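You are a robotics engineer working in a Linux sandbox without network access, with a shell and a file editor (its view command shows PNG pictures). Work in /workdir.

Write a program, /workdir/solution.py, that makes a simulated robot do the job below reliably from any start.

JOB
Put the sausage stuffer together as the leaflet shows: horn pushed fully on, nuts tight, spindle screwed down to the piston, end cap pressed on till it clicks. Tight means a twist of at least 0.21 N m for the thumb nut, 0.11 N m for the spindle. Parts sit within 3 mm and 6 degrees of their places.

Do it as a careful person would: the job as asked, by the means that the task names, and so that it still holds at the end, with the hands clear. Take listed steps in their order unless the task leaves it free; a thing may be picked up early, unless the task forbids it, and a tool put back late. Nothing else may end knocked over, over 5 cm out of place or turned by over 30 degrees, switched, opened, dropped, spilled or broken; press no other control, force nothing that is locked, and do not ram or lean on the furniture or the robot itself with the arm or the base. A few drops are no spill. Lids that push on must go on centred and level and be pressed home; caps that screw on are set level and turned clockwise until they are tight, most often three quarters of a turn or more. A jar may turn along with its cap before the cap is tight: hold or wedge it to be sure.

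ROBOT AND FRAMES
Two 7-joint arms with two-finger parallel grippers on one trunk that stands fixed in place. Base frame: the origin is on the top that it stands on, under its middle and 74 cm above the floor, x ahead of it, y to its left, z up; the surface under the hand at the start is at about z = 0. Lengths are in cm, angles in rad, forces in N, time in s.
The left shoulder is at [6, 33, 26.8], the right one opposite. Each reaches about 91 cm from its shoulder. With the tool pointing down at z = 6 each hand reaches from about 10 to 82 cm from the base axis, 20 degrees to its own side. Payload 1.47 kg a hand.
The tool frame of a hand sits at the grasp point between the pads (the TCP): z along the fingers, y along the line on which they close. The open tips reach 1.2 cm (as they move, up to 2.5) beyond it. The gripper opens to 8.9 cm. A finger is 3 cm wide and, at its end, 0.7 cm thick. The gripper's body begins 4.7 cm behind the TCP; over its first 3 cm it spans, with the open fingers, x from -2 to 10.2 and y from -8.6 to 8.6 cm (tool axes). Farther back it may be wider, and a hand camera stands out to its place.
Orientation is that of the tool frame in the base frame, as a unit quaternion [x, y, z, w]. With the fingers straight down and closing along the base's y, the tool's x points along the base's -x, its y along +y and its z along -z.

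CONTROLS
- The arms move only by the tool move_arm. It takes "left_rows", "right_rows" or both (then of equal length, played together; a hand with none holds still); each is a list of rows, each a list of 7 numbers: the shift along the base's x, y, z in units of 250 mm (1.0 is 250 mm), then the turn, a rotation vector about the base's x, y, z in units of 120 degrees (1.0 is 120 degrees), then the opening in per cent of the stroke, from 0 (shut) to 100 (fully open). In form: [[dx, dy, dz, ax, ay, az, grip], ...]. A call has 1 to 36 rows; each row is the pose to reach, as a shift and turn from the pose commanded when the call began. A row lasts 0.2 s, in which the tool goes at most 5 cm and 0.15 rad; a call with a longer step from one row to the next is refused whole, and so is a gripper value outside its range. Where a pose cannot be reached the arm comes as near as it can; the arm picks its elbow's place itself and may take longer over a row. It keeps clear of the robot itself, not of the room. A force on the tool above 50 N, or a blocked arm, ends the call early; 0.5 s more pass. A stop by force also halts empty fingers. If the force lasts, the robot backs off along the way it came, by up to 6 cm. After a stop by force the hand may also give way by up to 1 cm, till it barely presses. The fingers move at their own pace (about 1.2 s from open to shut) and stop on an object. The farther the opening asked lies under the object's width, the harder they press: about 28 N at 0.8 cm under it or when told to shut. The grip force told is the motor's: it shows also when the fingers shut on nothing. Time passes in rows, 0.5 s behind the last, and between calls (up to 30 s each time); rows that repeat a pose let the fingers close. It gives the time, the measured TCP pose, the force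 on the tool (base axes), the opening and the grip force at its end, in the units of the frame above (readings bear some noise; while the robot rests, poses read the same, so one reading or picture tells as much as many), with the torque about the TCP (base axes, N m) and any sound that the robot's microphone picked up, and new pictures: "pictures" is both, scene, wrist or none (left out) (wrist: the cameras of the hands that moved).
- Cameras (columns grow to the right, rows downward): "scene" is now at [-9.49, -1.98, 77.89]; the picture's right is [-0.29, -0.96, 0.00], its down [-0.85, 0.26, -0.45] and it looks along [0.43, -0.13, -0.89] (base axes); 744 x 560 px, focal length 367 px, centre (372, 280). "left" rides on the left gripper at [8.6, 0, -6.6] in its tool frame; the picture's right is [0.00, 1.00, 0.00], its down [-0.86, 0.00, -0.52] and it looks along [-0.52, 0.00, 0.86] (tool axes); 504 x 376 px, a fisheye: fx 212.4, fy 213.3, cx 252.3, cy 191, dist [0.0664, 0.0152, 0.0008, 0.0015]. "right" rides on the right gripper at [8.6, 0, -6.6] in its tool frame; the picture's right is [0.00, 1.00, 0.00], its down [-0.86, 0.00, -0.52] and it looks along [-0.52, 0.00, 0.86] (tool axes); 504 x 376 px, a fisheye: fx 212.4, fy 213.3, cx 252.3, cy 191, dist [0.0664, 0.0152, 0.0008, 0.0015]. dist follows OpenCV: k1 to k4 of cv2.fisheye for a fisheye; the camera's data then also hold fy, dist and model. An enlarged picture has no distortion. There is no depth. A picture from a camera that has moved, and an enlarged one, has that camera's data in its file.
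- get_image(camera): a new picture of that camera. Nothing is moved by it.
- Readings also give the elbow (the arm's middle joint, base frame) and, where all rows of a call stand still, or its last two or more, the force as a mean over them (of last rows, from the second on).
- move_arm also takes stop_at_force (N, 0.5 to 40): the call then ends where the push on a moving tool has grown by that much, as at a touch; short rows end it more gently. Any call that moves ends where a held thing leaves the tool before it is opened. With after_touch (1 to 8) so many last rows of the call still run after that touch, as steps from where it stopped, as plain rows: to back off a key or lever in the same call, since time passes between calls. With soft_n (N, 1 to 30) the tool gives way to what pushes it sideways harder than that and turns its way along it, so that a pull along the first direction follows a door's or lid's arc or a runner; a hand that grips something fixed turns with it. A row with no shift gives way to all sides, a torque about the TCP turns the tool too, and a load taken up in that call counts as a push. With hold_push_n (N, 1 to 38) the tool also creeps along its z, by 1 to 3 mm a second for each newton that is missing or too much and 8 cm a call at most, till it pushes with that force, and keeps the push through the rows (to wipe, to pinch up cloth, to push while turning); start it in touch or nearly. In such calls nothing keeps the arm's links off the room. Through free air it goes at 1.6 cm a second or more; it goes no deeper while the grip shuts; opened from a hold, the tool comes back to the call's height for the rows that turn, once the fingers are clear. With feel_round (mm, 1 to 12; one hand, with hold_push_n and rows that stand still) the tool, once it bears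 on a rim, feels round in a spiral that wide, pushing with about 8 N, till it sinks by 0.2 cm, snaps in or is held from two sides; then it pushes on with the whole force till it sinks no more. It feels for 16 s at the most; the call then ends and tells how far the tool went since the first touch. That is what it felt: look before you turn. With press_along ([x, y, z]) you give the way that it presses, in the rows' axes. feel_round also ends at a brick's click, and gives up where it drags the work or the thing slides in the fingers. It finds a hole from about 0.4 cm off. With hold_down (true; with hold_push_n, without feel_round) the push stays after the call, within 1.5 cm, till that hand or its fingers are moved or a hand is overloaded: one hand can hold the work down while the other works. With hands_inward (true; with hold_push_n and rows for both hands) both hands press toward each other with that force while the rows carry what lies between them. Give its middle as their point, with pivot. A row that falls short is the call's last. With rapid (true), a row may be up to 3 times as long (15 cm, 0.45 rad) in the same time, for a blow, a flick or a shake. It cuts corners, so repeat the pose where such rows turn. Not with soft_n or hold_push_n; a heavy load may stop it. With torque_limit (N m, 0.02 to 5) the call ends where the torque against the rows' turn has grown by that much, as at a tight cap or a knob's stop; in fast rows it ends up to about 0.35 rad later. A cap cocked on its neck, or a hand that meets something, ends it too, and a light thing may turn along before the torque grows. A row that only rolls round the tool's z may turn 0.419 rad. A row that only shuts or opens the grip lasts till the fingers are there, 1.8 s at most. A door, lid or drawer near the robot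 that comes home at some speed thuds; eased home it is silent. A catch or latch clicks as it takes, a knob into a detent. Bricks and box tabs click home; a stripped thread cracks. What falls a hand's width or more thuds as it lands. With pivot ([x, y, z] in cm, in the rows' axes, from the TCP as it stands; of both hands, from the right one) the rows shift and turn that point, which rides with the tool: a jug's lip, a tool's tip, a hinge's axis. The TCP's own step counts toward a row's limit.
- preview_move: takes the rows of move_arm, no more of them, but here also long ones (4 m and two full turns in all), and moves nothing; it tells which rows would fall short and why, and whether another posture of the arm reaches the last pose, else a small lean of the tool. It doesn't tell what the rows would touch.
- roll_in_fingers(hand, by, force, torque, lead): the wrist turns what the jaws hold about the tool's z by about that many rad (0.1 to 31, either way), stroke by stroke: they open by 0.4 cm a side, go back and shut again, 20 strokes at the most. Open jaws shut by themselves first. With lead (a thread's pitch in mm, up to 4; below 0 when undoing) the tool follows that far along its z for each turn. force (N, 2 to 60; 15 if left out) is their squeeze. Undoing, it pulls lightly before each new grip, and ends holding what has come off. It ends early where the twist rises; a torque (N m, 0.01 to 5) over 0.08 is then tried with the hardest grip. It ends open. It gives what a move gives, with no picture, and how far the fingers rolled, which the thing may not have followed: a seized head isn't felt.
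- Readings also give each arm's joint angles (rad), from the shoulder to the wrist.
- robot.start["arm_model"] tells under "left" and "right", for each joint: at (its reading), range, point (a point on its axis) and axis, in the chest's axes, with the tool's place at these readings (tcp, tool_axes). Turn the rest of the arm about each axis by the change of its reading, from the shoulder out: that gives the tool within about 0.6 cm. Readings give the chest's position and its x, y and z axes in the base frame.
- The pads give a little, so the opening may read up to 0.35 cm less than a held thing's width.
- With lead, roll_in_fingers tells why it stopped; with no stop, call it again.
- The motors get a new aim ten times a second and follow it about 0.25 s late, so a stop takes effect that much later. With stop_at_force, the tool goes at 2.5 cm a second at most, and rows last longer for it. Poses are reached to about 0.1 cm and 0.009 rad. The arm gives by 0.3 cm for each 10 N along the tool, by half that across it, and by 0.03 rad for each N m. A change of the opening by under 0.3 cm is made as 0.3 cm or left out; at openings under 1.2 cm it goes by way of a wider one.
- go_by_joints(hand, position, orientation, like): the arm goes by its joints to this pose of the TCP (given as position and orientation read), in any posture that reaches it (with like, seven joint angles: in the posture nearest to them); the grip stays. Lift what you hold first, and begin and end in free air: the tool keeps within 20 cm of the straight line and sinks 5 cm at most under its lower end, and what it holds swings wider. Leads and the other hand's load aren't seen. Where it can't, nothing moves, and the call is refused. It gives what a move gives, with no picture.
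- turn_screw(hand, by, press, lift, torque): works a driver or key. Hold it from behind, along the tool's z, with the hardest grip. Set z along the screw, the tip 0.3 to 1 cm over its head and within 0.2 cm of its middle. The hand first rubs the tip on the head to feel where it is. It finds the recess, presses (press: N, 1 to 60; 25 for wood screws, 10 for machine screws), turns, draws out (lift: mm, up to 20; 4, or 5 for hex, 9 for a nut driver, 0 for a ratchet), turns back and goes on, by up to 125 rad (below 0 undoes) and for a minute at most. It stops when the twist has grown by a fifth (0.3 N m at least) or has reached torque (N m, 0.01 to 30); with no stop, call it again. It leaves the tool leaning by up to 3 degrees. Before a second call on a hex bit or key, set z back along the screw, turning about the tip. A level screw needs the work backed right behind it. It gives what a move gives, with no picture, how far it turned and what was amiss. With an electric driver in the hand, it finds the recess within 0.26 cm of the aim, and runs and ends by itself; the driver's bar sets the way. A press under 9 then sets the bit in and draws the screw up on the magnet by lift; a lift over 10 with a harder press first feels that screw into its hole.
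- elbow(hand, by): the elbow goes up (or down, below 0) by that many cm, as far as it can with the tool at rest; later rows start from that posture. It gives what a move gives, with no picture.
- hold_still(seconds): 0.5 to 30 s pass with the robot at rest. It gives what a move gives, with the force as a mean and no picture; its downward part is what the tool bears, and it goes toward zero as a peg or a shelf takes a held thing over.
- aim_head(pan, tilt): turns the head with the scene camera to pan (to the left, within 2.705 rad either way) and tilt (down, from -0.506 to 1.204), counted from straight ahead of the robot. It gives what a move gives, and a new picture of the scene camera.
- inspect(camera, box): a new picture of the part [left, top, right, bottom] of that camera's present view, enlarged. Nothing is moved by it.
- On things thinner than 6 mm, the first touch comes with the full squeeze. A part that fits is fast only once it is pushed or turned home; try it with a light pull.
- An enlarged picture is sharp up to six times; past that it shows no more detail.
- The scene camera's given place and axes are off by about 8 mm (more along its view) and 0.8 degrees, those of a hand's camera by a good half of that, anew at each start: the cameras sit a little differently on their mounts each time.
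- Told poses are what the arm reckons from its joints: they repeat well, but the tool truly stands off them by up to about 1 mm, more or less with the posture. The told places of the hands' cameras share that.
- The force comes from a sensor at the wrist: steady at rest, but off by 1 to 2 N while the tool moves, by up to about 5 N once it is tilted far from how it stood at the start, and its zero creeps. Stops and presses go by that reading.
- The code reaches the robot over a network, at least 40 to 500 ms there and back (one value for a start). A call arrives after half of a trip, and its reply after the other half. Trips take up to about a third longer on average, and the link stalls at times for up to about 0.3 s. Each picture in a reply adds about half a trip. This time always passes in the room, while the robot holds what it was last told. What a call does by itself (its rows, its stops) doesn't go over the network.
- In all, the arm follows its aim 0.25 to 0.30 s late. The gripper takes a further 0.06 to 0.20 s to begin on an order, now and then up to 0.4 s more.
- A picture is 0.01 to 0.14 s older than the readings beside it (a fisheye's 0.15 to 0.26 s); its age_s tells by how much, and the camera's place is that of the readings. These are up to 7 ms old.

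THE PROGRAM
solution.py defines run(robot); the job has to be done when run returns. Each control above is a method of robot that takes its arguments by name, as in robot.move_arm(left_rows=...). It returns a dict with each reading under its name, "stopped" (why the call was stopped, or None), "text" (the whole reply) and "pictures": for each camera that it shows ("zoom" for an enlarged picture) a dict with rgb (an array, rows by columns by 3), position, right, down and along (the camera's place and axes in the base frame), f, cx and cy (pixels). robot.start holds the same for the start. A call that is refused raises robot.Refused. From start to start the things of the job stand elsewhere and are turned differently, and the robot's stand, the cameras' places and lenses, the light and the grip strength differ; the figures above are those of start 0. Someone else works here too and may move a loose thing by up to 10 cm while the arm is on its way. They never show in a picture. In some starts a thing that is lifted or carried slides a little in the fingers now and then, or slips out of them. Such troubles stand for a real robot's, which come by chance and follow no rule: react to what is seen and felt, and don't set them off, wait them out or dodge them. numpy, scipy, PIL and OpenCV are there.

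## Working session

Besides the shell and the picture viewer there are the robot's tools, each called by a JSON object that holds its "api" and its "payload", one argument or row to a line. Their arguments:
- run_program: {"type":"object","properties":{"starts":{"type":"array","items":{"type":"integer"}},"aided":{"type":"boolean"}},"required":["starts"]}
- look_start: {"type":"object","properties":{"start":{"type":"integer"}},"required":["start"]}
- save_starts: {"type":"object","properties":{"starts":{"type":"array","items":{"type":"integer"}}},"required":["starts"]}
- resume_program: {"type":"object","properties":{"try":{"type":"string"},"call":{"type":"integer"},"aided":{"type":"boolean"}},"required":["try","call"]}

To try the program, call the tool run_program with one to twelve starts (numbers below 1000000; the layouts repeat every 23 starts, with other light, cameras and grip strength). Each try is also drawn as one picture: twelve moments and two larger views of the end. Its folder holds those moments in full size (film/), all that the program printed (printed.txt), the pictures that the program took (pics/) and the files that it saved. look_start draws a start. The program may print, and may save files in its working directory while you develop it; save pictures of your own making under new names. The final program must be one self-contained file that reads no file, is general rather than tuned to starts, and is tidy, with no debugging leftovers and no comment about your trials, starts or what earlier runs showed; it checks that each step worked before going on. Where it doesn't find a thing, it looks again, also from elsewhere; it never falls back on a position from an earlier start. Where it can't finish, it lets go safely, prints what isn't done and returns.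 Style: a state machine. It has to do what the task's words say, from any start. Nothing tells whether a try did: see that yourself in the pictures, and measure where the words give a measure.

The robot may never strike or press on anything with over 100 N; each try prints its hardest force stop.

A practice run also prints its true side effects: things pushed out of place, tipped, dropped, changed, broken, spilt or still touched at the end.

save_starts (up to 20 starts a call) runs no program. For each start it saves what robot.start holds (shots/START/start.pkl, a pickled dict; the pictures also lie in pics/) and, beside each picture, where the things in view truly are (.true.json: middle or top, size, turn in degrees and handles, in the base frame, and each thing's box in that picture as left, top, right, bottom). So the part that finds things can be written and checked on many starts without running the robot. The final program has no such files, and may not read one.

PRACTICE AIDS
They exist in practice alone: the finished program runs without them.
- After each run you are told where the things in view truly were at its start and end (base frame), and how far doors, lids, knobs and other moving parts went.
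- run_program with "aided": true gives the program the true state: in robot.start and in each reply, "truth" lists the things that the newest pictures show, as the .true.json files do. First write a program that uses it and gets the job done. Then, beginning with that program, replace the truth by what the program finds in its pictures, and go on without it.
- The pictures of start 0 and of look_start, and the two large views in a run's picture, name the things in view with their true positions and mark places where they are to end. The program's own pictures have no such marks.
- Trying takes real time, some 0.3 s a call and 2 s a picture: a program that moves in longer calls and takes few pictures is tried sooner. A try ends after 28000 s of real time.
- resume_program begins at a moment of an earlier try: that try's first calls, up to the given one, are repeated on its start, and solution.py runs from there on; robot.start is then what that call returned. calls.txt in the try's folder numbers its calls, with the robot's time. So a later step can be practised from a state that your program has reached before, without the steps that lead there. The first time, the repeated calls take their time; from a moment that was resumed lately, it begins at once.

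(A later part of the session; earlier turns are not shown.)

```bash
cd /workdir; cat src/a_geometry.py src/b_pictures.py
```

```text
import numpy as np
import cv2
from scipy.spatial.transform import Rotation

PI = np.pi
UP = np.array([0.0, 0.0, 1.0])
HANDS = ("left", "right")


# ------------------------------------------------------------------ geometry

def vec(*values):
    return np.array(values, float)


def unit(v):
    return v / np.maximum(np.linalg.norm(v, axis=-1, keepdims=True), 1e-12)


def wrap(angle, period=2 * PI):
    return (angle + period / 2) % period - period / 2


def turn(rotvec):
    return Rotation.from_rotvec(rotvec).as_matrix()


def turn_of(matrix):
    return Rotation.from_matrix(matrix).as_rotvec()


def heading(angle):
    return vec(np.cos(angle), np.sin(angle), 0)


class Pose:
    """A place and an attitude; `a @ b` is pose or points b, given in a's frame."""

    def __init__(self, p=(0, 0, 0), R=None):
        self.p = np.array(p, float)
        self.R = np.eye(3) if R is None else R

    @classmethod
    def flat(cls, x, y, z=0.0, yaw=0.0):
        return cls((x, y, z), turn(yaw * UP))

    def __matmul__(self, other):
        if isinstance(other, Pose):
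            return Pose(self.p + self.R @ other.p, self.R @ other.R)
        return np.asarray(other, float) @ self.R.T + self.p

    def inverse(self):
        return Pose(-self.R.T @ self.p, self.R.T)

    def shifted(self, shift):
        return Pose(self.p + shift, self.R)

    def nudged(self, step):
        """Shifted by step[:3] and turned by step[3:], both in its own axes."""
        return self @ Pose(step[:3], turn(step[3:]))

    @property
    def yaw(self):
        return np.arctan2(self.R[1, 0] - self.R[0, 1], self.R[0, 0] + self.R[1, 1])

    @property
    def tilt(self):
        return np.arccos(np.clip(self.R[2, 2], -1, 1))


def tool_down(p, yaw, lean=0.0):
    """Fingers down, camera looking toward `yaw`; `lean` swings the fingers that way."""
    return Pose(p, turn(yaw * UP) @ turn(vec(0, -lean, 0)) @ np.diag([-1.0, 1.0, -1.0]))


def tool_yaw(tool):
    return np.arctan2(-tool.R[0, 1], tool.R[1, 1])


class Solids:
    """Upright boxes and cylinders, each in a pose, that tell their distance to points."""

    def __init__(self, items):
        self.items = list(items)
        self.centre = np.array([pose.p for pose, _, _ in self.items]).reshape(-1, 3)
        self.axes = np.array([pose.R for pose, _, _ in self.items]).reshape(-1, 3, 3)
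        self.half = np.array([half for _, half, _ in self.items], float).reshape(-1, 3)
        self.radius = np.array([radius for _, _, radius in self.items], float)

    def distance(self, points):
        best = np.full(points.shape[:-1], 99.0)
        for centre, axes, half, radius in zip(self.centre, self.axes, self.half, self.radius):
            q = np.abs((points - centre) @ axes) - half
            x, y, z = q[..., 0], q[..., 1], q[..., 2]
            side = np.hypot(np.maximum(x, 0), np.maximum(y, 0)) + np.minimum(np.maximum(x, y), 0) - radius
            gap = np.hypot(np.maximum(side, 0), np.maximum(z, 0)) + np.minimum(np.maximum(side, z), 0)
            best = np.minimum(best, gap)
        return best


def box(x, y, z):
    """A solid spanning these (low, high) ranges."""
    spans = np.array([x, y, z], float)
    return Pose(spans.mean(1)), (spans[:, 1] - spans[:, 0]) / 2, 0.0


def drum(radius, z0, z1, x=0.0, y=0.0):
    return Pose((x, y, (z0 + z1) / 2)), vec(0, 0, (z1 - z0) / 2), radius


def placed(pose, solids):
    return [(pose @ own, half, radius) for own, half, radius in solids]


# ------------------------------------------------------------------ pictures

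class Picture:
    """An undistorted picture and its camera; `mount` corrects the camera's told pose."""

    def __init__(self, data, mount=np.zeros(6)):
        self.rgb = np.asarray(data["rgb"], np.float32)
        axes = np.array([data["right"], data["down"], data["along"]], float).T
        self.told = Pose(data["position"], turn(turn_of(axes)))
        self.camera = self.told.nudged(mount)
        self.f = data["f"]
        self.centre = vec(data["cx"], data["cy"]) - 0.5
        self.size = vec(self.rgb.shape[1], self.rgb.shape[0])
        self.smooth = cv2.GaussianBlur(self.rgb, (0, 0), 0.8)
        self.faint = 5.0

    def project(self, points, camera=None):
        camera = camera or self.camera
        local = (points - camera.p) @ camera.R
        return self.centre + self.f * local[..., :2] / np.maximum(local[..., 2:], 1e-3)

    def inside(self, pixels, margin=2):
        return np.all((pixels >= margin) & (pixels < self.size - 1 - margin), -1)

    def on_level(self, pixels, z):
        rays = np.concatenate([(pixels - self.centre) / self.f, np.ones_like(pixels[..., :1])], -1) @ self.camera.R.T
        return self.camera.p + rays * ((z - self.camera.p[2]) / rays[..., 2:])

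    def scale(self, point):
        """Pixels to the centimetre at a point."""
        return self.f / ((point - self.camera.p) @ self.camera.R[:, 2])


def sample(image, pixels):
    flat = np.asarray(pixels, np.float32).reshape(-1, 2)
    rows = -(-len(flat) // 1024)
    grid = np.resize(flat, (rows, 1024, 2))
    values = cv2.remap(image, grid, None, cv2.INTER_LINEAR, borderMode=cv2.BORDER_REPLICATE)
    return values.reshape((-1,) + image.shape[2:])[:len(flat)].reshape(pixels.shape[:-1] + image.shape[2:])


def lens_pixels(lens, local):
    """Pixels of points (in camera axes) in a camera's own, unenlarged view."""
    out = np.maximum(np.hypot(local[:, 0], local[:, 1]), 1e-9)
    angle = np.arctan2(out, local[:, 2])
    if lens.get("model") == "fisheye":
        radius = angle * (1 + sum(k * angle ** (2 * i + 2) for i, k in enumerate(lens["dist"])))
    else:
        radius = np.tan(np.minimum(angle, 1.5))
    return vec(lens["cx"], lens["cy"]) + vec(lens["f"], lens.get("fy", lens["f"])) * local[:, :2] * (radius / out)[:, None]


# ------------------------------------------------------- outlines and fitting

def circle(radius, z, x=0.0, y=0.0, count=40):
    angle = (np.arange(count) + 0.5) * 2 * PI / count
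    out = np.stack([np.cos(angle), np.sin(angle), 0 * angle], 1)
    return vec(x, y, z) + radius * out, np.cross(UP, out)


def line(a, b, count=12):
    a, b = np.array(a, float), np.array(b, float)
    share = (np.arange(count)[:, None] + 1) / (count + 1)
    return a + share * (b - a), np.tile(unit(b - a), (count, 1))


def polygon(corners, z, count=12):
    corners = [(*corner, z) for corner in corners]
    sides = [line(a, b, count) for a, b in zip(corners, corners[1:] + corners[:1])]
    return np.concatenate([p for p, _ in sides]), np.concatenate([t for _, t in sides])


def moved(pose, edge):
    return pose @ edge[0], edge[1] @ pose.R.T


class Flank:
    """The two sides of a cone frustum as they show from an eye; the cone stands on the z axis of `pose`."""

    def __init__(self, r0, z0, r1, z1, pose=Pose(), count=8):
        self.r0, self.z0, self.r1, self.z1, self.pose, self.count = r0, z0, r1, z1, pose, count

    def edge(self, eye):
        eye = self.pose.inverse() @ eye
        radius_at_eye = self.r0 + (self.r1 - self.r0) * (eye[2] - self.z0) / (self.z1 - self.z0)
        spread = np.arccos(np.clip(radius_at_eye / max(np.hypot(*eye[:2]), 1e-6), -1, 1))
        outs = [heading(np.arctan2(eye[1], eye[0]) + side * spread) for side in (-1, 1)]
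        sides = [line(out * self.r0 + self.z0 * UP, out * self.r1 + self.z1 * UP, self.count) for out in outs]
        return moved(self.pose, [np.concatenate(both) for both in zip(*sides)])


class Shape:
    """A rigid thing: the edges that show in pictures and the solids that fill it."""

    def __init__(self, edges, solids):
        self.edges, self.solids = edges, solids

    def outline(self, eye):
        edges = [edge.edge(eye) if isinstance(edge, Flank) else edge for edge in self.edges]
        return np.concatenate([p for p, _ in edges]), np.concatenate([t for _, t in edges])

    def bounds(self, margin=0.0):
        """Corners of the box round its edges."""
        points = self.outline(vec(30, 20, 50))[0]
        low, high = points.min(0) - margin, points.max(0) + margin
        return np.array([(x, y, z) for x in (low[0], high[0]) for y in (low[1], high[1]) for z in (low[2], high[2])])


RAY_STEPS = np.r_[0.12, 0.25, 0.45, np.arange(0.7, 6, 0.35), np.arange(6, 24, 0.6)]


def hidden(points, eye, solids):
    """Which points lie behind a solid, as seen from the eye."""
    to_eye = eye - points
    steps = np.minimum(RAY_STEPS, np.linalg.norm(to_eye, axis=1)[:, None] - 1.0)
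    return Solids(solids).distance(points[:, None] + steps[..., None] * unit(to_eye)[:, None]).min(1) < -0.03


def visible_outline(picture, shape, pose, screens=(), camera=None):
    """Points and tangents (in the shape's frame) of the edges that a picture should show."""
    camera = camera or picture.camera
    points, tangents = shape.outline(pose.inverse() @ camera.p)
    world = pose @ points
    shown = picture.inside(picture.project(world, camera), 4)
    shown &= ~hidden(world, camera.p, placed(pose, shape.solids) + list(screens))
    return points[shown], tangents[shown]


def across(picture, pose, points, tangents, camera=None):
    """Pixels of edge points and the unit directions across the edges there."""
    pixels = picture.project(pose @ points, camera)
    along = unit(picture.project(pose @ (points + 0.01 * tangents), camera) - pixels)
    return pixels, along[:, ::-1] * vec(-1, 1)


def find_edges(picture, pixels, normals, reach):
    """Offsets along the normals to the clearest step of colour within reach, and how clear it is (0 to 1)."""
    offsets = np.arange(-reach - 1.5, reach + 1.6, 0.5)
    along = normals[:, ::-1] * vec(1, -1)
    grid = (pixels[:, None, None] + offsets[:, None, None] * normals[:, None, None]
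            + np.linspace(-3, 3, 5)[:, None] * along[:, None, None])
    profile = sample(picture.smooth, grid).mean(2)
    slope = np.linalg.norm(profile[:, 4:] - profile[:, :-4], axis=-1) / 2
    offsets = offsets[3:-3]
    before, here, after = slope[:, :-2], slope[:, 1:-1], slope[:, 2:]
    peaks = np.where((here >= before) & (here > after), np.sqrt(here) * np.exp(-0.5 * (offsets / reach) ** 2), 0)
    rows, best = np.arange(len(pixels)), peaks.argmax(1)
    before, here, after = before[rows, best], here[rows, best], after[rows, best]
    shift = 0.25 * (before - after) / np.minimum(before - 2 * here + after, -1e-6)
    clarity = here ** 2 / (here ** 2 + picture.faint ** 2) * (peaks[rows, best] > 0)
    return offsets[best] + np.clip(shift, -0.5, 0.5), clarity


def adjust(shape, pictures, unpack, spread, reaches, screens):
    """Robust least squares of an outline on the pictures' edges. `unpack` turns the unknowns, which are
    expected within `spread` of zero, into the shape's pose and the cameras. Gives them and the support."""
    spread = np.array(spread, float)
    free = np.flatnonzero(spread)
    x, support = np.zeros(len(spread)), 0.0
    for reach in reaches:
        pose, cameras = unpack(x)
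        marks, clarity = [], []
        for picture, camera in zip(pictures, cameras):
            points, tangents = visible_outline(picture, shape, pose, screens, camera)
            if len(points) < 6:
                return x, 0.0
            pixels, normals = across(picture, pose, points, tangents, camera)
            offsets, clear = find_edges(picture, pixels, normals, reach)
            marks.append((points, pixels + offsets[:, None] * normals, normals))
            clarity.append(clear)
        clarity = np.concatenate(clarity)

        def misses(values):
            at, eyes = unpack(values)
            return np.concatenate([np.sum((picture.project(at @ points, eye) - edges) * normals, 1)
                                   for picture, eye, (points, edges, normals) in zip(pictures, eyes, marks)])

        miss = misses(x)
        J = np.stack([(misses(x + 1e-4 * np.eye(len(x))[i]) - miss) / 1e-4 for i in free], 1)
        step = np.zeros(len(free))
        for width in (0.8, 0.6, 0.45, 0.35, 0.3, 0.3):
            weight = clarity / (1 + ((miss + J @ step) / (width * reach)) ** 2) ** 2
            step = -np.linalg.solve(J.T @ (weight[:, None] * J) + np.diag(spread[free] ** -2),
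                                    J.T @ (weight * miss) + x[free] / spread[free] ** 2)
        x[free] += step
        support = np.mean(clarity * (np.abs(miss + J @ step) < 1.2))
    return x, support


def fit(shape, pose, pictures, spread, screens=(), reaches=(7, 5, 3, 2.5)):
    """The pose near the given one that lays a shape on the pictures' edges, and the share of it that they bear out."""
    cameras = [picture.camera for picture in pictures]
    x, support = adjust(shape, pictures, lambda x: (pose.nudged(x), cameras), spread, reaches, screens)
    return pose.nudged(x), support


def edge_field(picture, blur):
    """For each pixel, the doubled direction of its colour step, with a length from 0 (none) to 1 (clear)."""
    image = cv2.GaussianBlur(picture.rgb, (0, 0), blur)
    dx, dy = (cv2.Sobel(image, cv2.CV_32F, *order, scale=blur / 8) for order in ((1, 0), (0, 1)))
    field = np.dstack([(dx * dx - dy * dy).sum(2), 2 * (dx * dy).sum(2)])
    return field / (np.linalg.norm(field, axis=2, keepdims=True) + picture.faint ** 2)


def search(picture, shape, poses, radius, screens=()):
    """The best match of a shape within `radius` (level) of any of these poses, and its score."""
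    scale = picture.scale(poses[0].p)
    step = max(2.5 / scale, radius / 28)
    field = edge_field(picture, max(1.0, 0.45 * step * scale))
    ticks = np.arange(-int(radius / step), int(radius / step) + 1) * step
    shifts = np.array([(x, y, 0) for x in ticks for y in ticks if np.hypot(x, y) <= radius + 1e-6])
    best = poses[0], 0.0
    for pose in poses:
        points, tangents = visible_outline(picture, shape, pose, screens)
        if len(points) < 6:
            continue
        normals = across(picture, pose, points, tangents)[1]
        wanted = np.stack([normals[:, 0] ** 2 - normals[:, 1] ** 2, 2 * normals[:, 0] * normals[:, 1]], 1)
        pixels = picture.project((pose @ points) + shifts[:, None])
        scores = np.mean(np.sum(sample(field, pixels) * wanted, 2) * picture.inside(pixels), 1)
        if scores.max() > best[1]:
            best = pose.shifted(shifts[scores.argmax()]), scores.max()
    return best
```

```bash
cd /workdir; cat src/c_parts.py src/d_kinematics.py
```

```text
# --------------------------------------------------------------------- parts
# Each part's frame lies on its axis at its underside; the horn's lies in its middle, with y toward its socket.

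def rectangle(half_x, half_y):
    return [(-half_x, -half_y), (half_x, -half_y), (half_x, half_y), (-half_x, half_y)]


def hexagon(radius):
    return [tuple(radius * heading(k * PI / 3)[:2]) for k in range(6)]


def lying(z):
    """A frame at this height whose z runs along -y."""
    return Pose((0, 0, z), turn(vec(PI / 2, 0, 0)))


PLATE_TOP, SHOULDER, STUD_TOP = 1.8, 13.0, 15.8
POST_X, AXIS_Y, DISH_Y = 5.8, 4.5, -6.3
SPOUT_Z, SPOUT_END = 4.2, 6.42
POSTS = [Pose((x, AXIS_Y, 0)) for x in (-POST_X, POST_X)]

BASE = Shape(
    [polygon(rectangle(7.97, 9.465), PLATE_TOP, 20), circle(3.205, PLATE_TOP, 0, AXIS_Y),
     circle(2.51, PLATE_TOP, 0, DISH_Y)]
    + [edge for post in POSTS for edge in (moved(post, circle(0.8, SHOULDER, count=24)),
                                           moved(post, circle(0.29, STUD_TOP, count=12)),
                                           Flank(0.4, SHOULDER + 0.3, 0.4, 15.2, post, 6))],
    [box((-8, 8), (-9.5, 9.5), (0, PLATE_TOP)), box((1, 1.7), (0.5, 1.1), (0, 6)), box((-1.7, -1), (0.5, 1.1), (0, 6))]
    + [solid for post in POSTS for solid in placed(post, [drum(0.8, 0, SHOULDER), drum(0.4, 0, 15.4),
                                                          drum(0.29, 0, STUD_TOP)])])
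DISH = Shape([circle(2.6, 2.2), circle(2.3, 2.2), Flank(2.3, 0.1, 2.3, 0.7, count=3)],
             [drum(2.3, 0, 2.2), drum(2.6, 2.0, 2.2)])
BARREL = Shape([circle(3.0, 10), circle(2.82, 10), circle(2.7, 9.85), Flank(3.0, 1, 3.0, 9),
                Flank(0.8, 3.3, 0.8, 6.1, lying(SPOUT_Z), 12), moved(lying(SPOUT_Z), circle(0.54, SPOUT_END, count=20))],
               [drum(3.0, 0, 9.8)] + placed(lying(SPOUT_Z), [drum(0.8, 0, SPOUT_END)]))
HORN = Shape([Flank(1.3, -4.1, 1.3, -1.6, lying(0)), Flank(1.3, -1.6, 0.775, 0.1, lying(0), 6),
              Flank(0.775, 0.1, 0.775, 4.1, lying(0), 12), moved(lying(0), circle(1.3, -4.1, count=24)),
              moved(lying(0), circle(0.775, 4.1, count=20))],
             placed(lying(0), [drum(1.29, -4.1, -1.6), drum(1.0, -1.6, -0.7), drum(0.765, -4.1, 4.1)]))
PISTON = Shape([circle(2.64, 1.2), circle(0.8, 4.2, count=24), Flank(0.9, 1.6, 0.9, 4.0)],
               [drum(2.64, 0, 1.2), drum(0.9, 0, 4.1)])
CROSSBAR = Shape([line((-7.5, y, 1.2), (7.5, y, 1.2), 24) for y in (-1.59, 1.59)]
                 + [line((x, -1.59, 1.2), (x, 1.59, 1.2), 10) for x in (-7.5, 7.5)]
                 + [circle(0.62, 1.1, count=16)] + [circle(0.43, 1.1, x, count=16) for x in (-POST_X, POST_X)],
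                 [box((-7.5, 7.5), (-1.6, 1.6), (0, 1.1))])
NUT = Shape([circle(1.48, 1.4, count=61), circle(0.427, 1.4, count=24)], [drum(1.48, 0, 1.4)])
SPINDLE = Shape([circle(1.38, 8.8, count=61), Flank(0.4, 10.7, 0.4, 11.4, count=5), circle(0.3, 11.6, count=16),
                 Flank(0.6, 8.9, 0.6, 9.5, count=4), Flank(0.58, 2.6, 0.58, 7.4)],
                [drum(1.38, 7.6, 8.8), drum(0.58, 0, 9.6), drum(0.48, 0, 10.6), drum(0.39, 0, 11.5)])
RING = Shape([circle(1.3, 0.8), circle(0.643, 0.8, count=24)], [drum(1.3, 0, 0.8)])
KNOB = Pose((6.4, 0, 0))
CRANK = Shape([circle(1.3, 1.0), polygon(hexagon(0.61), 1.0, 4), Flank(0.93, 0.8, 1.14, 3.8, KNOB),
               moved(KNOB, circle(0.8, 4.4, count=16)), moved(KNOB, circle(1.15, 4.0, count=24))]
              + [line((1.3, y, 0.65), (5.3, y, 0.65)) for y in (-0.69, 0.69)],
              [drum(1.3, 0, 1.0), box((0, 7.5), (-0.69, 0.69), (0, 0.65))]
              + placed(KNOB, [drum(0.93, 0, 4.1), drum(1.08, 3, 4.0)]))
CAP = Shape([Flank(1.1, 0.1, 1.1, 1.3, count=5), circle(1.1, 1.4), circle(1.1, 0.0)], [drum(1.1, 0, 1.5)])

HORN_ON_REST, SPINDLE_ON_REST = Pose((-3.0, 0, 2.67)), Pose((3.5, 0, 0.8))
REST = Shape([polygon(rectangle(6, 5), 0.8, 12), moved(Pose((3.5, 0, 0)), polygon(rectangle(1.8, 1.8), 3.2, 6))],
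             [box((-6, 6), (-5, 5), (0, 0.8)), box((1.7, 5.3), (-1.8, 1.8), (0, 3.2))]
             + [box(x, y, (0, 2.5)) for x, y in (((-5.15, -4.4), (2.45, 3.25)), ((-1.6, -0.85), (2.45, 3.25)),
                                                 ((-5.15, -3.85), (-3.45, -2.65)), ((-2.15, -0.85), (-3.45, -2.65)))])


# ---------------------------------------------------------------- kinematics

STROKE = 8.88


def finger_reach(opening):
    """How far the finger tips stand beyond the TCP; they swing on 5.5 cm links."""
    return np.sqrt(5.5 ** 2 - (opening / 2 - 0.89) ** 2) - 3.0


def gripper_balls(opening):
    """Spheres (x, y, z, radius) in the tool frame that fill out the gripper."""
    tip, half = finger_reach(opening), opening / 2
    balls = []
    for side in (-1, 1):
        for x in (-1.15, 0, 1.15):
            balls.append((x, side * (half + 0.35), tip - 0.38, 0.38))
        for x in (-0.9, 0.9):
            balls += [(x, side * (half + 0.65), tip - up, 0.68) for up in (1.5, 2.5, 3.5)]
        balls += [(0, side * (half + 1.4), tip - 4.4, 1.3), (0, side * (half + 2.8), tip - 5.5, 1.0),
                  (0, side * (half + 4.0), tip - 6.5, 1.0), (0, side * (half + 3.4), tip - 7.8, 1.0),
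                  (0, side * 3.2, -6.8, 2.2), (0, side * 2.3, -9.5, 3.1), (-4.3, side * 0.9, -9.0, 1.4)]
        balls += [(8.6, side * 1.0, z, 1.7) for z in (-6.4, -8.2)]
    balls += [(0, 0, -6.8, 2.2), (-4.0, 0, -11.0, 2.0), (5.5, 0, -10.8, 1.4), (0, 0, -13.0, 4.4)]
    return np.array(balls, float)


def gripper_screens(opening):
    """The fingers and the palm in the tool frame, as they hide things from the hand's camera."""
    tip, half = finger_reach(opening), opening / 2
    return [box((-2.2, 2.2), (-4.2, 4.2), (-12, -4.4))] + [
        box((-1.6, 1.6), sorted((side * half, side * (half + thick))), (tip - 9, tip - back))
        for side in (-1, 1) for thick, back in ((0.9, -0.1), (1.5, 0.8), (4.5, 3.8))]


class Chain:
    """One arm's joints and a coarse model of its links. Postures come in rows of seven angles."""

    def __init__(self, model, chest, side):
        self.side = side
        self.zero = np.array(model["at"])
        self.low, self.high = np.array(model["range"]).T
        self.points = np.array(model["point"]) + chest
        self.axes = unit(np.array(model["axis"]))
        self.tcp = np.array(model["tcp"]) + chest
        self.tool = turn(turn_of(np.array(model["tool_axes"]).T))
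        self.foot = self.points[0] * vec(1, 1, 0)

    def forward(self, q):
        """Joint points, joint axes, TCP and tool axes."""
        R = np.tile(np.eye(3), (len(q), 1, 1))
        t = np.zeros((len(q), 3))
        points, axes = [], []
        for i, (point, axis) in enumerate(zip(self.points, self.axes)):
            points.append(R @ point + t)
            axes.append(R @ axis)
            R = R @ turn((q[:, i] - self.zero[i])[:, None] * axis)
            t = points[-1] - R @ point
        return np.stack(points, 1), np.stack(axes, 1), R @ self.tcp + t, R @ self.tool

    def pose(self, q):
        _, _, p, R = self.forward(q[None])
        return Pose(p[0], R[0])

    def solve(self, q, p, R, rounds=14):
        """Postures near q, with the same elbow swivel (joint 3), at these tool poses; and which of them exist."""
        q = np.array(q, float)
        free = [0, 1, 3, 4, 5, 6]
        for _ in range(rounds):
            points, axes, at, has = self.forward(q)
            error = np.concatenate([(p - at) / 30, turn_of(R @ has.transpose(0, 2, 1))], 1)
            J = np.concatenate([np.cross(axes, at[:, None] - points) / 30, axes], 2)[:, free]
            step = np.linalg.solve(J @ J.transpose(0, 2, 1) + 1e-4 * np.eye(6), J @ error[..., None])[..., 0]
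            q[:, free] += step / np.maximum(1, np.abs(step).max(1, keepdims=True) / 0.5)
        return q, np.abs(error).max(1) < 2e-3

    def postures(self, tool, swivels, flipped):
        """Elbow-up postures at a tool pose, with the wrist the usual way or turned over."""
        offset = tool.p - self.foot
        azimuth = np.arctan2(offset[1], offset[0])
        roll = self.side * (azimuth - tool_yaw(tool))
        seeds = [[self.side * azimuth - 0.8 * s, -0.2, s, 2.2, PI * flipped, -0.9 if flipped else 1.0,
                  roll + PI * (not flipped)] for s in swivels]
        q, found = self.solve(seeds, tool.p, tool.R)
        q[:, [4, 6]] = wrap(q[:, [4, 6]])
        return q[found]

    def slack(self, q):
        """How far each posture is from its nearest joint stop."""
        return np.minimum(q - self.low, self.high - q).min(-1)

    def balls(self, q, in_tool):
        """Spheres of the trunk end, of the elbow and forearm, and of the hand: centres and radii of each group."""
        points, axes, p, R = self.forward(q)
        shoulder, upper, elbow, wrist, flange = (points[:, i] for i in (1, 2, 3, 4, 6))
        up, back = unit(upper - shoulder), -R[:, :, 2]
        fore = axes[:, 4] * np.sign(np.sum(axes[:, 4] * (wrist - elbow), 1))[:, None]
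        hinge, bend, twist = (self.side * axes[:, i] for i in (1, 3, 5))
        corner = wrist - 34.2 * fore
        near = [(shoulder - drop * UP, r) for drop, r in ((26, 6.3), (21, 5.0), (16, 4.9), (11, 4.9), (6, 4.9))]
        near += [(shoulder + out * hinge + rise * up, 4.9)
                 for out, rise in ((-1.5, 0), (4, 0), (9, 0), (9, 5.5), (9, 11), (4, 11.5), (-1, 12))]
        middle = [(shoulder + 18 * up, 4.8), (upper - 4 * up, 4.8), (wrist - 6 * fore - 5 * twist, 3.6)]
        middle += [(joint + out * bend, 4.4) for joint in (elbow, corner) for out in (1.5, -3.5, -8.3)]
        middle += [(wrist - behind * fore, 4.3) for behind in (28, 22, 17, 12)]
        hand = [(wrist - 5 * twist, 4.0), (wrist, 4.2), (flange + 10 * back, 4.4), (flange + 4 * back, 4.2)]
        groups = [(np.stack([c for c, _ in group], 1), np.array([r for _, r in group]))
                  for group in (near, middle, hand)]
        carried = p[:, None] + in_tool[:, :3] @ R.transpose(0, 2, 1)
        groups[2] = np.concatenate([groups[2][0], carried], 1), np.r_[groups[2][1], in_tool[:, 3]]
        return groups


def gap_between(a, b):
    """Least gap between two groups of spheres, for each posture."""
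    apart = np.linalg.norm(a[0][:, :, None] - b[0][:, None], axis=-1)
    return (apart - a[1][:, None] - b[1]).min((1, 2))


def joined(groups):
    return np.concatenate([c for c, _ in groups], 1), np.concatenate([r for _, r in groups])
```

```bash
cd /workdir; cat src/e_arm.py dev/aid.py dev/h.py dev/e16.py dev/mk.sh
```

```text
# ---------------------------------------------------------------------- arms

class Trouble(Exception):
    """A step did not go as planned."""


SWIVELS = (0.0, -0.35, 0.35, -0.7, 0.7, -1.1, 1.1)
MAST = [drum(4.2, 0, 62), drum(6.0, 0, 2), box((-16, 2), (-8, 8), (62, 90))]
TABLE = box((-150, 150), (-150, 150), (-10, 0))


class Arm:
    """Readings, clearance and motion of one arm."""

    def __init__(self, cell, name):
        start = cell.robot.start
        self.cell, self.name = cell, name
        self.chain = Chain(start["arm_model"][name], np.array(start["chest position"]), 1 if name == "right" else -1)
        self.read(start)
        self.grip = self.opening
        self.load = np.zeros((0, 4))
        self.lens = start["pictures"][name]
        self.eye = self.tool.inverse() @ Picture(self.lens).told
        self.mount = np.zeros(6)

    def read(self, reply):
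        def get(key):
            return np.array(reply[f"{self.name}_{key}"])
        self.tool = Pose(get("position"), Rotation.from_quat(get("orientation")).as_matrix())
        self.q, self.force, self.moment = get("joint angles"), get("ft_force"), get("moment")
        self.opening, self.squeeze = float(get("opening")), float(get("grip_force"))

    @property
    def other(self):
        return self.cell.arms["left" if self.name == "right" else "right"]

    def in_tool(self):
        return np.concatenate([gripper_balls(self.opening), self.load])

    def body(self, q=None):
        return joined(self.chain.balls((self.q if q is None else q)[None], self.in_tool()))

    def safety(self, q, in_tool, things, other):
        """The least clearance of each posture, in units of the clearance wanted there."""
        near, middle, hand = self.chain.balls(q, in_tool)
        centres, radii = joined([(near[0][:, 5:], near[1][5:]), middle, hand])
        upper_arm, forearm = (middle[0][:, :2], middle[1][:2]), (middle[0][:, -2:], middle[1][-2:])
        return np.min([
            gap_between(hand, joined([near, upper_arm])) / 3.0,
            gap_between(forearm, near) / 1.0,
            gap_between((centres, radii), other) / 3.0,
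            (self.cell.room.distance(centres) - radii).min(1) / 2.5,
            (things.distance(hand[0]) - hand[1]).min(1) / 0.8,
            (self.chain.slack(q) - 0.01) / 0.08], 0)

    def route(self, goal, things):
        """The safest of a few joint-space routes to a posture, as a list of postures, and its safety."""
        in_tool, other = self.in_tool(), self.other.body()
        ends = np.array([self.q, goal])
        _, _, places, axes = self.chain.forward(ends)
        routes = [ends]
        for height in (22, 31, 40):
            for reach in (None, 36.0):
                offset = (places - self.chain.foot) * vec(1, 1, 0)
                if reach:
                    offset = unit(offset) * reach
                above = places * vec(1, 1, 0) + np.maximum(places[:, 2:], height) * UP
                lifted, ok = self.chain.solve(ends, above, axes)
                drawn, ok_too = self.chain.solve(lifted, self.chain.foot + offset + above * UP, axes)
                if ok.all() and ok_too.all():
                    routes.append(np.array([ends[0], lifted[0], drawn[0], drawn[1], lifted[1], ends[1]]))
                    routes.append(np.array([ends[0], drawn[0], drawn[1], ends[1]]))
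        wanted = min(2.0, 0.9 * self.safety(ends, in_tool, things, other).min())
        best = None, -np.inf
        for route in sorted(routes, key=lambda r: np.linalg.norm(np.diff(r, axis=0), axis=1).sum()):
            q = np.concatenate([np.linspace(a, b, 2 + int(np.abs(b - a).max() / 0.04))
                                for a, b in zip(route, route[1:])])
            safety = self.safety(q, in_tool, things, other)
            away = np.minimum(np.abs(q - ends[0]).max(1), np.abs(q - ends[1]).max(1)) > 0.3
            score = min(safety.min() / max(wanted, 0.05), safety[away].min(initial=9) / 1.5)
            if score > best[1]:
                best = route, score
            if score >= 1:
                break
        return best

    def follow(self, route):
        """Goes through a route by joints, in legs short enough to be taken as they are planned."""
        for a, b in zip(route, route[1:]):
            change = np.abs(b - a)
            legs = int(np.ceil(max(change[:6].max() / 0.8, change[6] / 2.4))) if change.max() > 2e-3 else 0
            for q in np.linspace(a, b, legs + 1)[1:]:
                tool = self.chain.pose(q)
                try:
                    reply = self.cell.call("go_by_joints", hand=self.name, position=tool.p.tolist(), like=q.tolist(),
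                                           orientation=Rotation.from_matrix(tool.R).as_quat().tolist())
                except self.cell.robot.Refused as refusal:
                    raise Trouble(f"the {self.name} arm has no way there: {refusal}")
                if reply["stopped"] or np.abs(self.q - q).max() > 0.5:
                    raise Trouble(f"the {self.name} arm left its route: {reply['stopped']}")

    def row(self, tool, grip=None):
        """The move_arm row that leads from the present pose to this one."""
        grip = self.grip if grip is None else grip
        return [*((tool.p - self.tool.p) / 25), *(turn_of(tool.R @ self.tool.R.T) / (2 * PI / 3)),
                float(np.clip(100 * grip / STROKE, 0, 100))]

    def move(self, tool, step=3.0, rest=0, **options):
        """Goes straight to a pose, `step` cm a row, and stays there for `rest` rows."""
        last = np.array(self.row(tool))
        count = max(1, np.linalg.norm(last[:3]) * 25 / step, np.linalg.norm(last[3:6]) * (2 * PI / 3) / 0.12)
        count = min(int(np.ceil(count)), 36 - rest)
        shares = np.minimum(np.arange(1, count + rest + 1) / count, 1)
        rows = [[*(last[:6] * share).tolist(), last[6]] for share in shares]
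        return self.cell.call("move_arm", **{f"{self.name}_rows": rows}, **options)

        self.grip = opening
        return self.cell.call("move_arm", **{f"{self.name}_rows": [self.row(self.tool)]})

    def look(self, points):
        """An enlarged picture of the hand's camera that takes in these points."""
        camera = (self.tool @ self.eye).nudged(self.mount)
        return Picture(self.cell.enlarge(self.name, self.lens, camera.inverse() @ points), self.mount)


class Cell:
    """The robot with its two arms and the fixed room around it."""

    def __init__(self, robot):
        self.robot = robot
        self.room = Solids(MAST)
        self.arms = {name: Arm(self, name) for name in HANDS}

    def call(self, control, **arguments):
        reply = getattr(self.robot, control)(**arguments)
        for arm in self.arms.values():
            arm.read(reply)
        return reply

    def enlarge(self, camera, lens, local):
        size = np.array(lens["rgb"].shape[1::-1])
        pixels = lens_pixels(lens, local)
        low, high = np.clip(pixels.min(0) - 2, 0, size - 12), np.clip(pixels.max(0) + 2, 12, size)
        high = np.maximum(high, low + 12)
        return self.robot.inspect(camera=camera, box=[int(v) for v in (*low, *high)])["pictures"]["zoom"]


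# ---- development only
import pickle, time
ROUGH={'stuffer base':[box((-8,8),(-9.5,9.5),(0,1.6)),drum(.9,0,15.8,-6,4.5),drum(.9,0,15.8,6,4.5),box((-2,2),(0,2),(0,5))],
 'stuffer barrel':[box((-3,3),(-4.7,4.7),(0,10))],'spindle':[drum(1.5,0,12.4)],'parts rest':[box((-6,6),(-5,5),(0,4))],
 'leaflet':[box((-21,21),(-9.7,9.7),(0,9)),box((-21,21),(-6,9.7),(0,18)),box((-21,21),(-2,9.7),(0,26.5))],
 'crank':[box((-4.5,4.5),(-1.2,1.2),(0,4.4))],'piston':[drum(2.7,0,4.2)],'drip dish':[drum(2.6,0,2.2)]}
def truth_solids(truth,skip=()):
    out=[TABLE]
    for t in truth:
        if t['name'] in ROUGH and t['name'] not in skip: out+=placed(Pose.flat(*t['centre'][:2],0,np.radians(t['yaw'])),ROUGH[t['name']])
    return Solids(out)
def extra(r): return [l for l in r['text'].split('\n') if not l.startswith(('left','right','chest','head','time')) or 'short' in l]
def brief(arm,r): return f"F{arm.force} M{arm.moment} o{arm.opening} g{arm.squeeze} {[e.replace('; the commanded pose now lies on the row','')[:150] for e in extra(r)] or ''}"
def goto(arm,tool,things,minsafe=0.7):
    q=arm.chain.postures(tool,SWIVELS,False)
    if not len(q): return False
    s=arm.safety(q,arm.in_tool(),things,arm.other.body())
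    cost=-np.minimum(s,1.5)*10+np.abs(q[:,2])+0.2*np.abs(q-arm.q).sum(1)
    i=np.argmin(cost)
    if s[i]<minsafe: return False
    route,score=arm.route(q[i],things)
    if score<0.3: print('no route',score); return False
    arm.follow(route); return True
def view_pose(P,yaw,dist,lean):
    t=tool_down((0,0,0),yaw,lean); return t.shifted(np.array(P)-t@(vec(8.6,0,-6.6)+dist*vec(-.52,0,.856)))
def cube(P,r): return np.array(P)+r*np.array([[1,0,0],[-1,0,0],[0,1,0],[0,-1,0],[0,0,1],[0,0,-1]])*1.1
SHOTS=[]
def shot(arm,points,tag):
    d=arm.cell.enlarge(arm.name,arm.lens,(arm.tool@arm.eye).nudged(arm.mount).inverse()@points)
    d.update(tag=tag,hand=arm.name,tool=(arm.tool.p,arm.tool.R),opening=arm.opening); SHOTS.append(d); return d
def save_shots(): pickle.dump(SHOTS,open('shots.pkl','wb'))


# ---- mechanics harness
import pickle,time,sys
np.set_printoptions(suppress=True)
class Counted:
    def __init__(s,robot,start,n): s.r=robot; s.start=start; s.n=n; s.Refused=robot.Refused
    def __getattr__(s,name):
        def f(**k):
            s.n+=1
            return getattr(s.r,name)(**k)
        return f
LEAF=Shape([],ROUGH['leaflet'])
SH={'stuffer base':BASE,'stuffer barrel':BARREL,'spindle':SPINDLE,'parts rest':REST,'leaflet':LEAF,'crank':CRANK,'piston':PISTON,'drip dish':DISH,'crossbar':CROSSBAR,'end cap':CAP,'spacer ring':RING,'stuffing horn':HORN,'thumb nut':NUT}
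NM={'stuffer base':'base','stuffer barrel':'barrel','parts rest':'rest','drip dish':'dish','end cap':'cap','spacer ring':'ring','stuffing horn':'horn','thumb nut':'nut'}
def truth_pose(t):
    P=Pose.flat(*t['centre'][:2],t['foot_top_z'][0],np.radians(t['yaw']))
    return P@Pose({'stuffer barrel':(0,1.7,0),'crank':(-3.1,0,0),'stuffing horn':(0,0,1.27)}.get(t['name'],(0,0,0)))
class H:
    def __init__(s,robot,resume=None):
        if resume:
            d=pickle.load(open(resume,'rb')); s.robot=Counted(robot,d['start'],d['n']); s.cell=Cell(s.robot); s.P={k:(SH[n],Pose(*p)) for k,(n,p) in d['P'].items()}; s.v=d['v']
            for a in s.cell.arms.values(): a.read(robot.start); a.mount,a.grip,a.load=d[a.name]
        else:
            s.robot=Counted(robot,robot.start,0); s.cell=Cell(s.robot); s.P={}; s.v={}
            for t in robot.start['truth']:
                if t['name'] not in SH: continue
                k=NM.get(t['name'],t['name']); k+='2' if k in s.P else ''
                s.P[k]=(SH[t['name']],truth_pose(t))
        s.cell.room=Solids(MAST+[box((-100,100),(-100,-58),(0,200)),box((71,100),(-100,100),(0,200))])
        s.L,s.R=s.cell.arms['left'],s.cell.arms['right']; s.t0=time.time()
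    def ck(s,tag):
        r=s.cell.call('hold_still',seconds=.5); inv={id(v):k for k,v in SH.items()}
        pickle.dump(dict(start=s.robot.start,n=s.robot.n,P={k:(inv[id(sh)],(p.p,p.R)) for k,(sh,p) in s.P.items()},v=s.v,**{a.name:(a.mount,a.grip,a.load) for a in (s.L,s.R)}),open(f'ck_{tag}.pkl','wb'))
        print('== CK',tag,s.robot.n,'t',r['time'],'real',round(time.time()-s.t0))
    def solids(s,skip=()): return [x for k,(sh,p) in s.P.items() if k not in skip for x in placed(p,sh.solids)]
    def things(s,skip=()): return Solids(s.solids(skip)+[TABLE])
    def snap(s,arm,pts,tag):
        p=arm.look(pts); s.save(p,tag); return p
    def save(s,p,tag,shape=None,pose=None,screens=()):
        im=p.rgb[:,:,::-1].astype(np.uint8).copy()
        if shape is not None:
            for u in p.project(pose@visible_outline(p,shape,pose,screens)[0]): cv2.circle(im,tuple(int(v) for v in np.round(u*16)),14,(0,255,0),-1,cv2.LINE_AA,4)
        cv2.imwrite(f'v{s.robot.n:03d}_{tag}.png',im)
    def see(s,arm,k,spread=(.5,.5,0,0,0,.1),radius=0,pose=None,bounds=None):
        sh,P=s.P[k]; P=pose or P; scr=s.solids([k])+placed(arm.tool,gripper_screens(arm.opening))
        cam=(arm.tool@arm.eye).nudged(arm.mount); W=P@sh.outline(P.inverse()@cam.p)[0]; W=W[~hidden(W,cam.p,scr+placed(P,sh.solids))]
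        if bounds is not None: W=W[unit(W-cam.p)@unit(P@bounds-cam.p)>np.cos(.5)]
        p=arm.look((W[:,None]+(.5+radius)*np.r_[np.eye(3),-np.eye(3)]).reshape(-1,3)); g=P
        SHOTS.append(dict(rgb=p.rgb.astype(np.uint8),tag=k,hand=arm.name,mount=arm.mount,tool=(arm.tool.p,arm.tool.R),opening=arm.opening,told=(p.told.p,p.told.R),f=p.f,centre=p.centre))
        if radius: g,sc=search(p,sh,[P],radius,scr)
        Q,sup=fit(sh,g,[p],spread,scr); s.save(p,k,sh,Q,scr); d=P.inverse()@Q
        print(f' see {k} sup {sup:.2f} d',d.p.round(3),np.degrees(turn_of(d.R)).round(2)); return Q
    def calibrate(s,arm,yaws):
        sh,B=s.P['base']; pics=[]
        for y in yaws:
            if goto(arm,view_pose(B@vec(0,2,6),y,30,0),s.things()):
                s.cell.call('hold_still',seconds=.5); pics.append(arm.look(B@sh.bounds(1.0)))
        n=len(pics)
        def unpack(x): return B.nudged(x[:6]),[p.told.nudged(x[6:12]).shifted(x[12+3*i:15+3*i]) for i,p in enumerate(pics)]
        x,sup=adjust(sh,pics,unpack,[1,1,0,0,0,.05,.5,.5,.7,.01,.01,.01]+[.02]*3*n,(20,14,8,5,3,2.5,2.5),[])
        arm.mount=x[6:12]; s.P['base']=(sh,unpack(x)[0]); print('cal',arm.name,n,round(sup,2),x[:12].round(4))
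    def spin_cal(s,arm,z=22):
        sh,B=s.P['base']; pics=[]; c=B@vec(0,4.5,z); az=np.arctan2(*(c-arm.chain.foot)[1::-1]); arm.set_grip(STROKE)
        goto(arm,tool_down(c,az+PI+2.3),s.things()); scrs=[]
        for j in range(4):
            if j: q=arm.q.copy(); q[6]-=np.sign(q0)*1.53; arm.follow([arm.q,q])
            else: q0=arm.q[6]
            s.cell.call('hold_still',seconds=.5); pics.append(arm.look(B@sh.outline(vec(0,0,50))[0]*1.0)); print('  ',arm.q.round(3),arm.tool.p); scrs.append(arm.tool)
        def unpack(x): return B.nudged(x[:6]),[p.told.nudged(x[6:12]) for p in pics]
        x,sup=adjust(sh,pics,unpack,[1,1,0,.003,.003,.05,.5,.5,.7,.007,.007,.007],(20,14,8,5,3,2.5,2.5),s.solids(['base']))
        old=arm.eye.nudged(arm.mount); arm.mount=x[6:12]; print('spin cal',arm.name,round(sup,2),x[:12].round(4),'tcp shift',arm.eye.nudged(arm.mount)@(old.inverse()@vec(0,0,2)))
        for p in pics: p.camera=p.told.nudged(arm.mount); s.robot.n+=0; s.save(p,f'cal{id(p)%1000}',sh,unpack(x)[0],s.solids(['base']))
    def best(s,arm,tools,skip,lift=8,flip=(0,1)):
        th=Solids(s.solids(skip)); out=[]; it=arm.in_tool(); oth=arm.other.body()
        for i,t in enumerate(tools):
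            for f in flip:
                q=arm.chain.postures(t,SWIVELS,f)
                if not len(q): continue
                qh,ok=arm.chain.solve(q,t.p+lift*UP,t.R)
                sa=np.minimum(arm.safety(q,it,th,oth),arm.safety(qh,it,th,oth))*ok
                for j in range(len(q)): out.append((min(sa[j],1.5)*10-abs(q[j,2])-.2*np.abs(qh[j]-arm.q).sum()-3*f,sa[j],i,qh[j]))
        out.sort(key=lambda o:-o[0]); print(' best',arm.name,out[0][2],'safety',round(out[0][1],2),out[0][3].round(2)); return out[0]
    def go(s,arm,q,skip=()):
        route,score=arm.route(q,s.things(skip)); print(' route',len(route),round(score,2)); arm.follow(route)
    def exact(s,arm,goal,step=3.):
        for _ in range(3):
            arm.move(goal,step,rest=1); e=arm.tool.p-goal.p
            if np.abs(e).max()<.045: break
        return e
    def pick(s,arm,k,grasps,opening,lift=10,spread=(.5,.5,0,0,0,.1),shut=0):
        sh,P=s.P[k]; arm.set_grip(opening)
        _,_,i,q=s.best(arm,[P@g for g in grasps],[k],lift); s.go(arm,q); s.cell.call('hold_still',seconds=.5)
        P=s.see(arm,k,spread,radius=.6); t=P@grasps[i]
        arm.move(t.shifted(3*UP)); r=arm.move(t,1.0,rest=1,stop_at_force=8); print(' down',(arm.tool.p-t.p).round(2),brief(arm,r))
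        r=arm.set_grip(shut); print(' shut',brief(arm,r)); held=arm.tool.inverse()@P
        arm.move(t.shifted(lift*UP),2.); r=s.cell.call('hold_still',seconds=.5); print(' lifted',brief(arm,r))
        s.v['held']=(held.p,held.R); b=sh.bounds(); arm.load=np.c_[held@(b.mean(0)+(b-b.mean(0))*.5),np.full(8,np.ptp(b,axis=0).min()*.3)]
        s.P[k]=(sh,arm.tool@held); return i
    def held(s): return Pose(*s.v['held'])
    def inhand(s,arm,k,spread=(.3,.3,.3,.05,.05,.05),bounds=None):
        s.P[k]=(s.P[k][0],arm.tool@s.held()); Q=s.see(arm,k,spread,bounds=bounds); h=arm.tool.inverse()@Q; s.v['held']=(h.p,h.R); s.P[k]=(s.P[k][0],Q); return h
    def carry(s,arm,k,targets,lift):
        _,_,i,q=s.best(arm,[t@s.held().inverse() for t in targets],[k,'base','barrel','crossbar'][:1],lift) if False else s.best(arm,[t.shifted(3*UP)@s.held().inverse() for t in targets],[k],lift-3)
        s.go(arm,q,[k]); s.cell.call('hold_still',seconds=.5); s.P[k]=(s.P[k][0],arm.tool@s.held()); return i
    def push(s,arm,k,shift,force,step=.3,**o):
        r=arm.move(arm.tool.shifted(shift),step,stop_at_force=force,**o); s.report(arm,k,r); return r
    def report(s,arm,k,r):
        Q=arm.tool@s.held(); s.P[k]=(s.P[k][0],Q); d=s.P['base'][1].inverse()@Q; print(' ',k,'in base',d.p.round(2),np.degrees(turn_of(d.R)).round(1),brief(arm,r))
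    def release(s,arm,opening,up=8):
        arm.set_grip(opening); arm.load=np.zeros((0,4)); r=arm.move(arm.tool.shifted(up*UP),2.); s.cell.call('hold_still',seconds=.5)
YAWS=np.arange(12)*PI/6
def round_grasps(tip,width,yaws=YAWS): return [tool_down((0,0,tip+finger_reach(width)),y) for y in yaws]
def spun(P,yaws=YAWS): return [P@Pose.flat(0,0,0,y) for y in yaws]
def run(robot):
    h=H(robot,'/workdir/runs/019_start4/ck_crankon.pkl'); L,R=h.L,h.R
    B=h.P['base'][1]; S=h.P['spindle'][1]
    def tr(n): return [(t['centre'],t['yaw'],t['tilt'],t['foot_top_z']) for t in h.robot.get_image(camera='scene')['truth'] if n in t['name']]
    try:
        goto(L,tool_down((6,62,42),-PI/2),h.things()); print(L.q,tr('crank'))
        h.pick(R,'cap',round_grasps(.3,2.2),4.2,spread=(.5,.5,0,0,0,0))
        T=spun(S@Pose((0,0,11.6))); i=h.carry(R,'cap',T,4)
        hd=h.inhand(R,'cap',(.3,.3,.1,.02,.05,0)); print('held',hd.p); C=h.see(R,'spindle',(.2,.2,.03,0,0,0)); 
        T=Pose(C@vec(0,0,11.6),T[i].R); print(h.exact(R,T.shifted(.3*UP)@hd.inverse())); h.ck('capready')
        for k in range(14):
            r=R.move(R.tool.shifted(-.2*UP),.2,rest=1,soft_n=2); h.report(R,'cap',r)
            if np.linalg.norm(R.force)>30: break
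        h.snap(R,R.tool@cube((0,0,2),2.5),'in'); print(tr('cap'),tr('crank'))
        h.release(R,4.2,5); print(tr('cap'),tr('crank')); h.snap(R,cube(S@vec(0,0,11),2.5),'done')
    finally: save_shots()
#!/bin/bash
cd /workdir; cat src/a_geometry.py src/b_pictures.py src/c_parts.py src/d_kinematics.py src/e_arm.py dev/aid.py dev/h.py dev/$1.py > solution.py; python -c "import ast;ast.parse(open('solution.py').read())"
```

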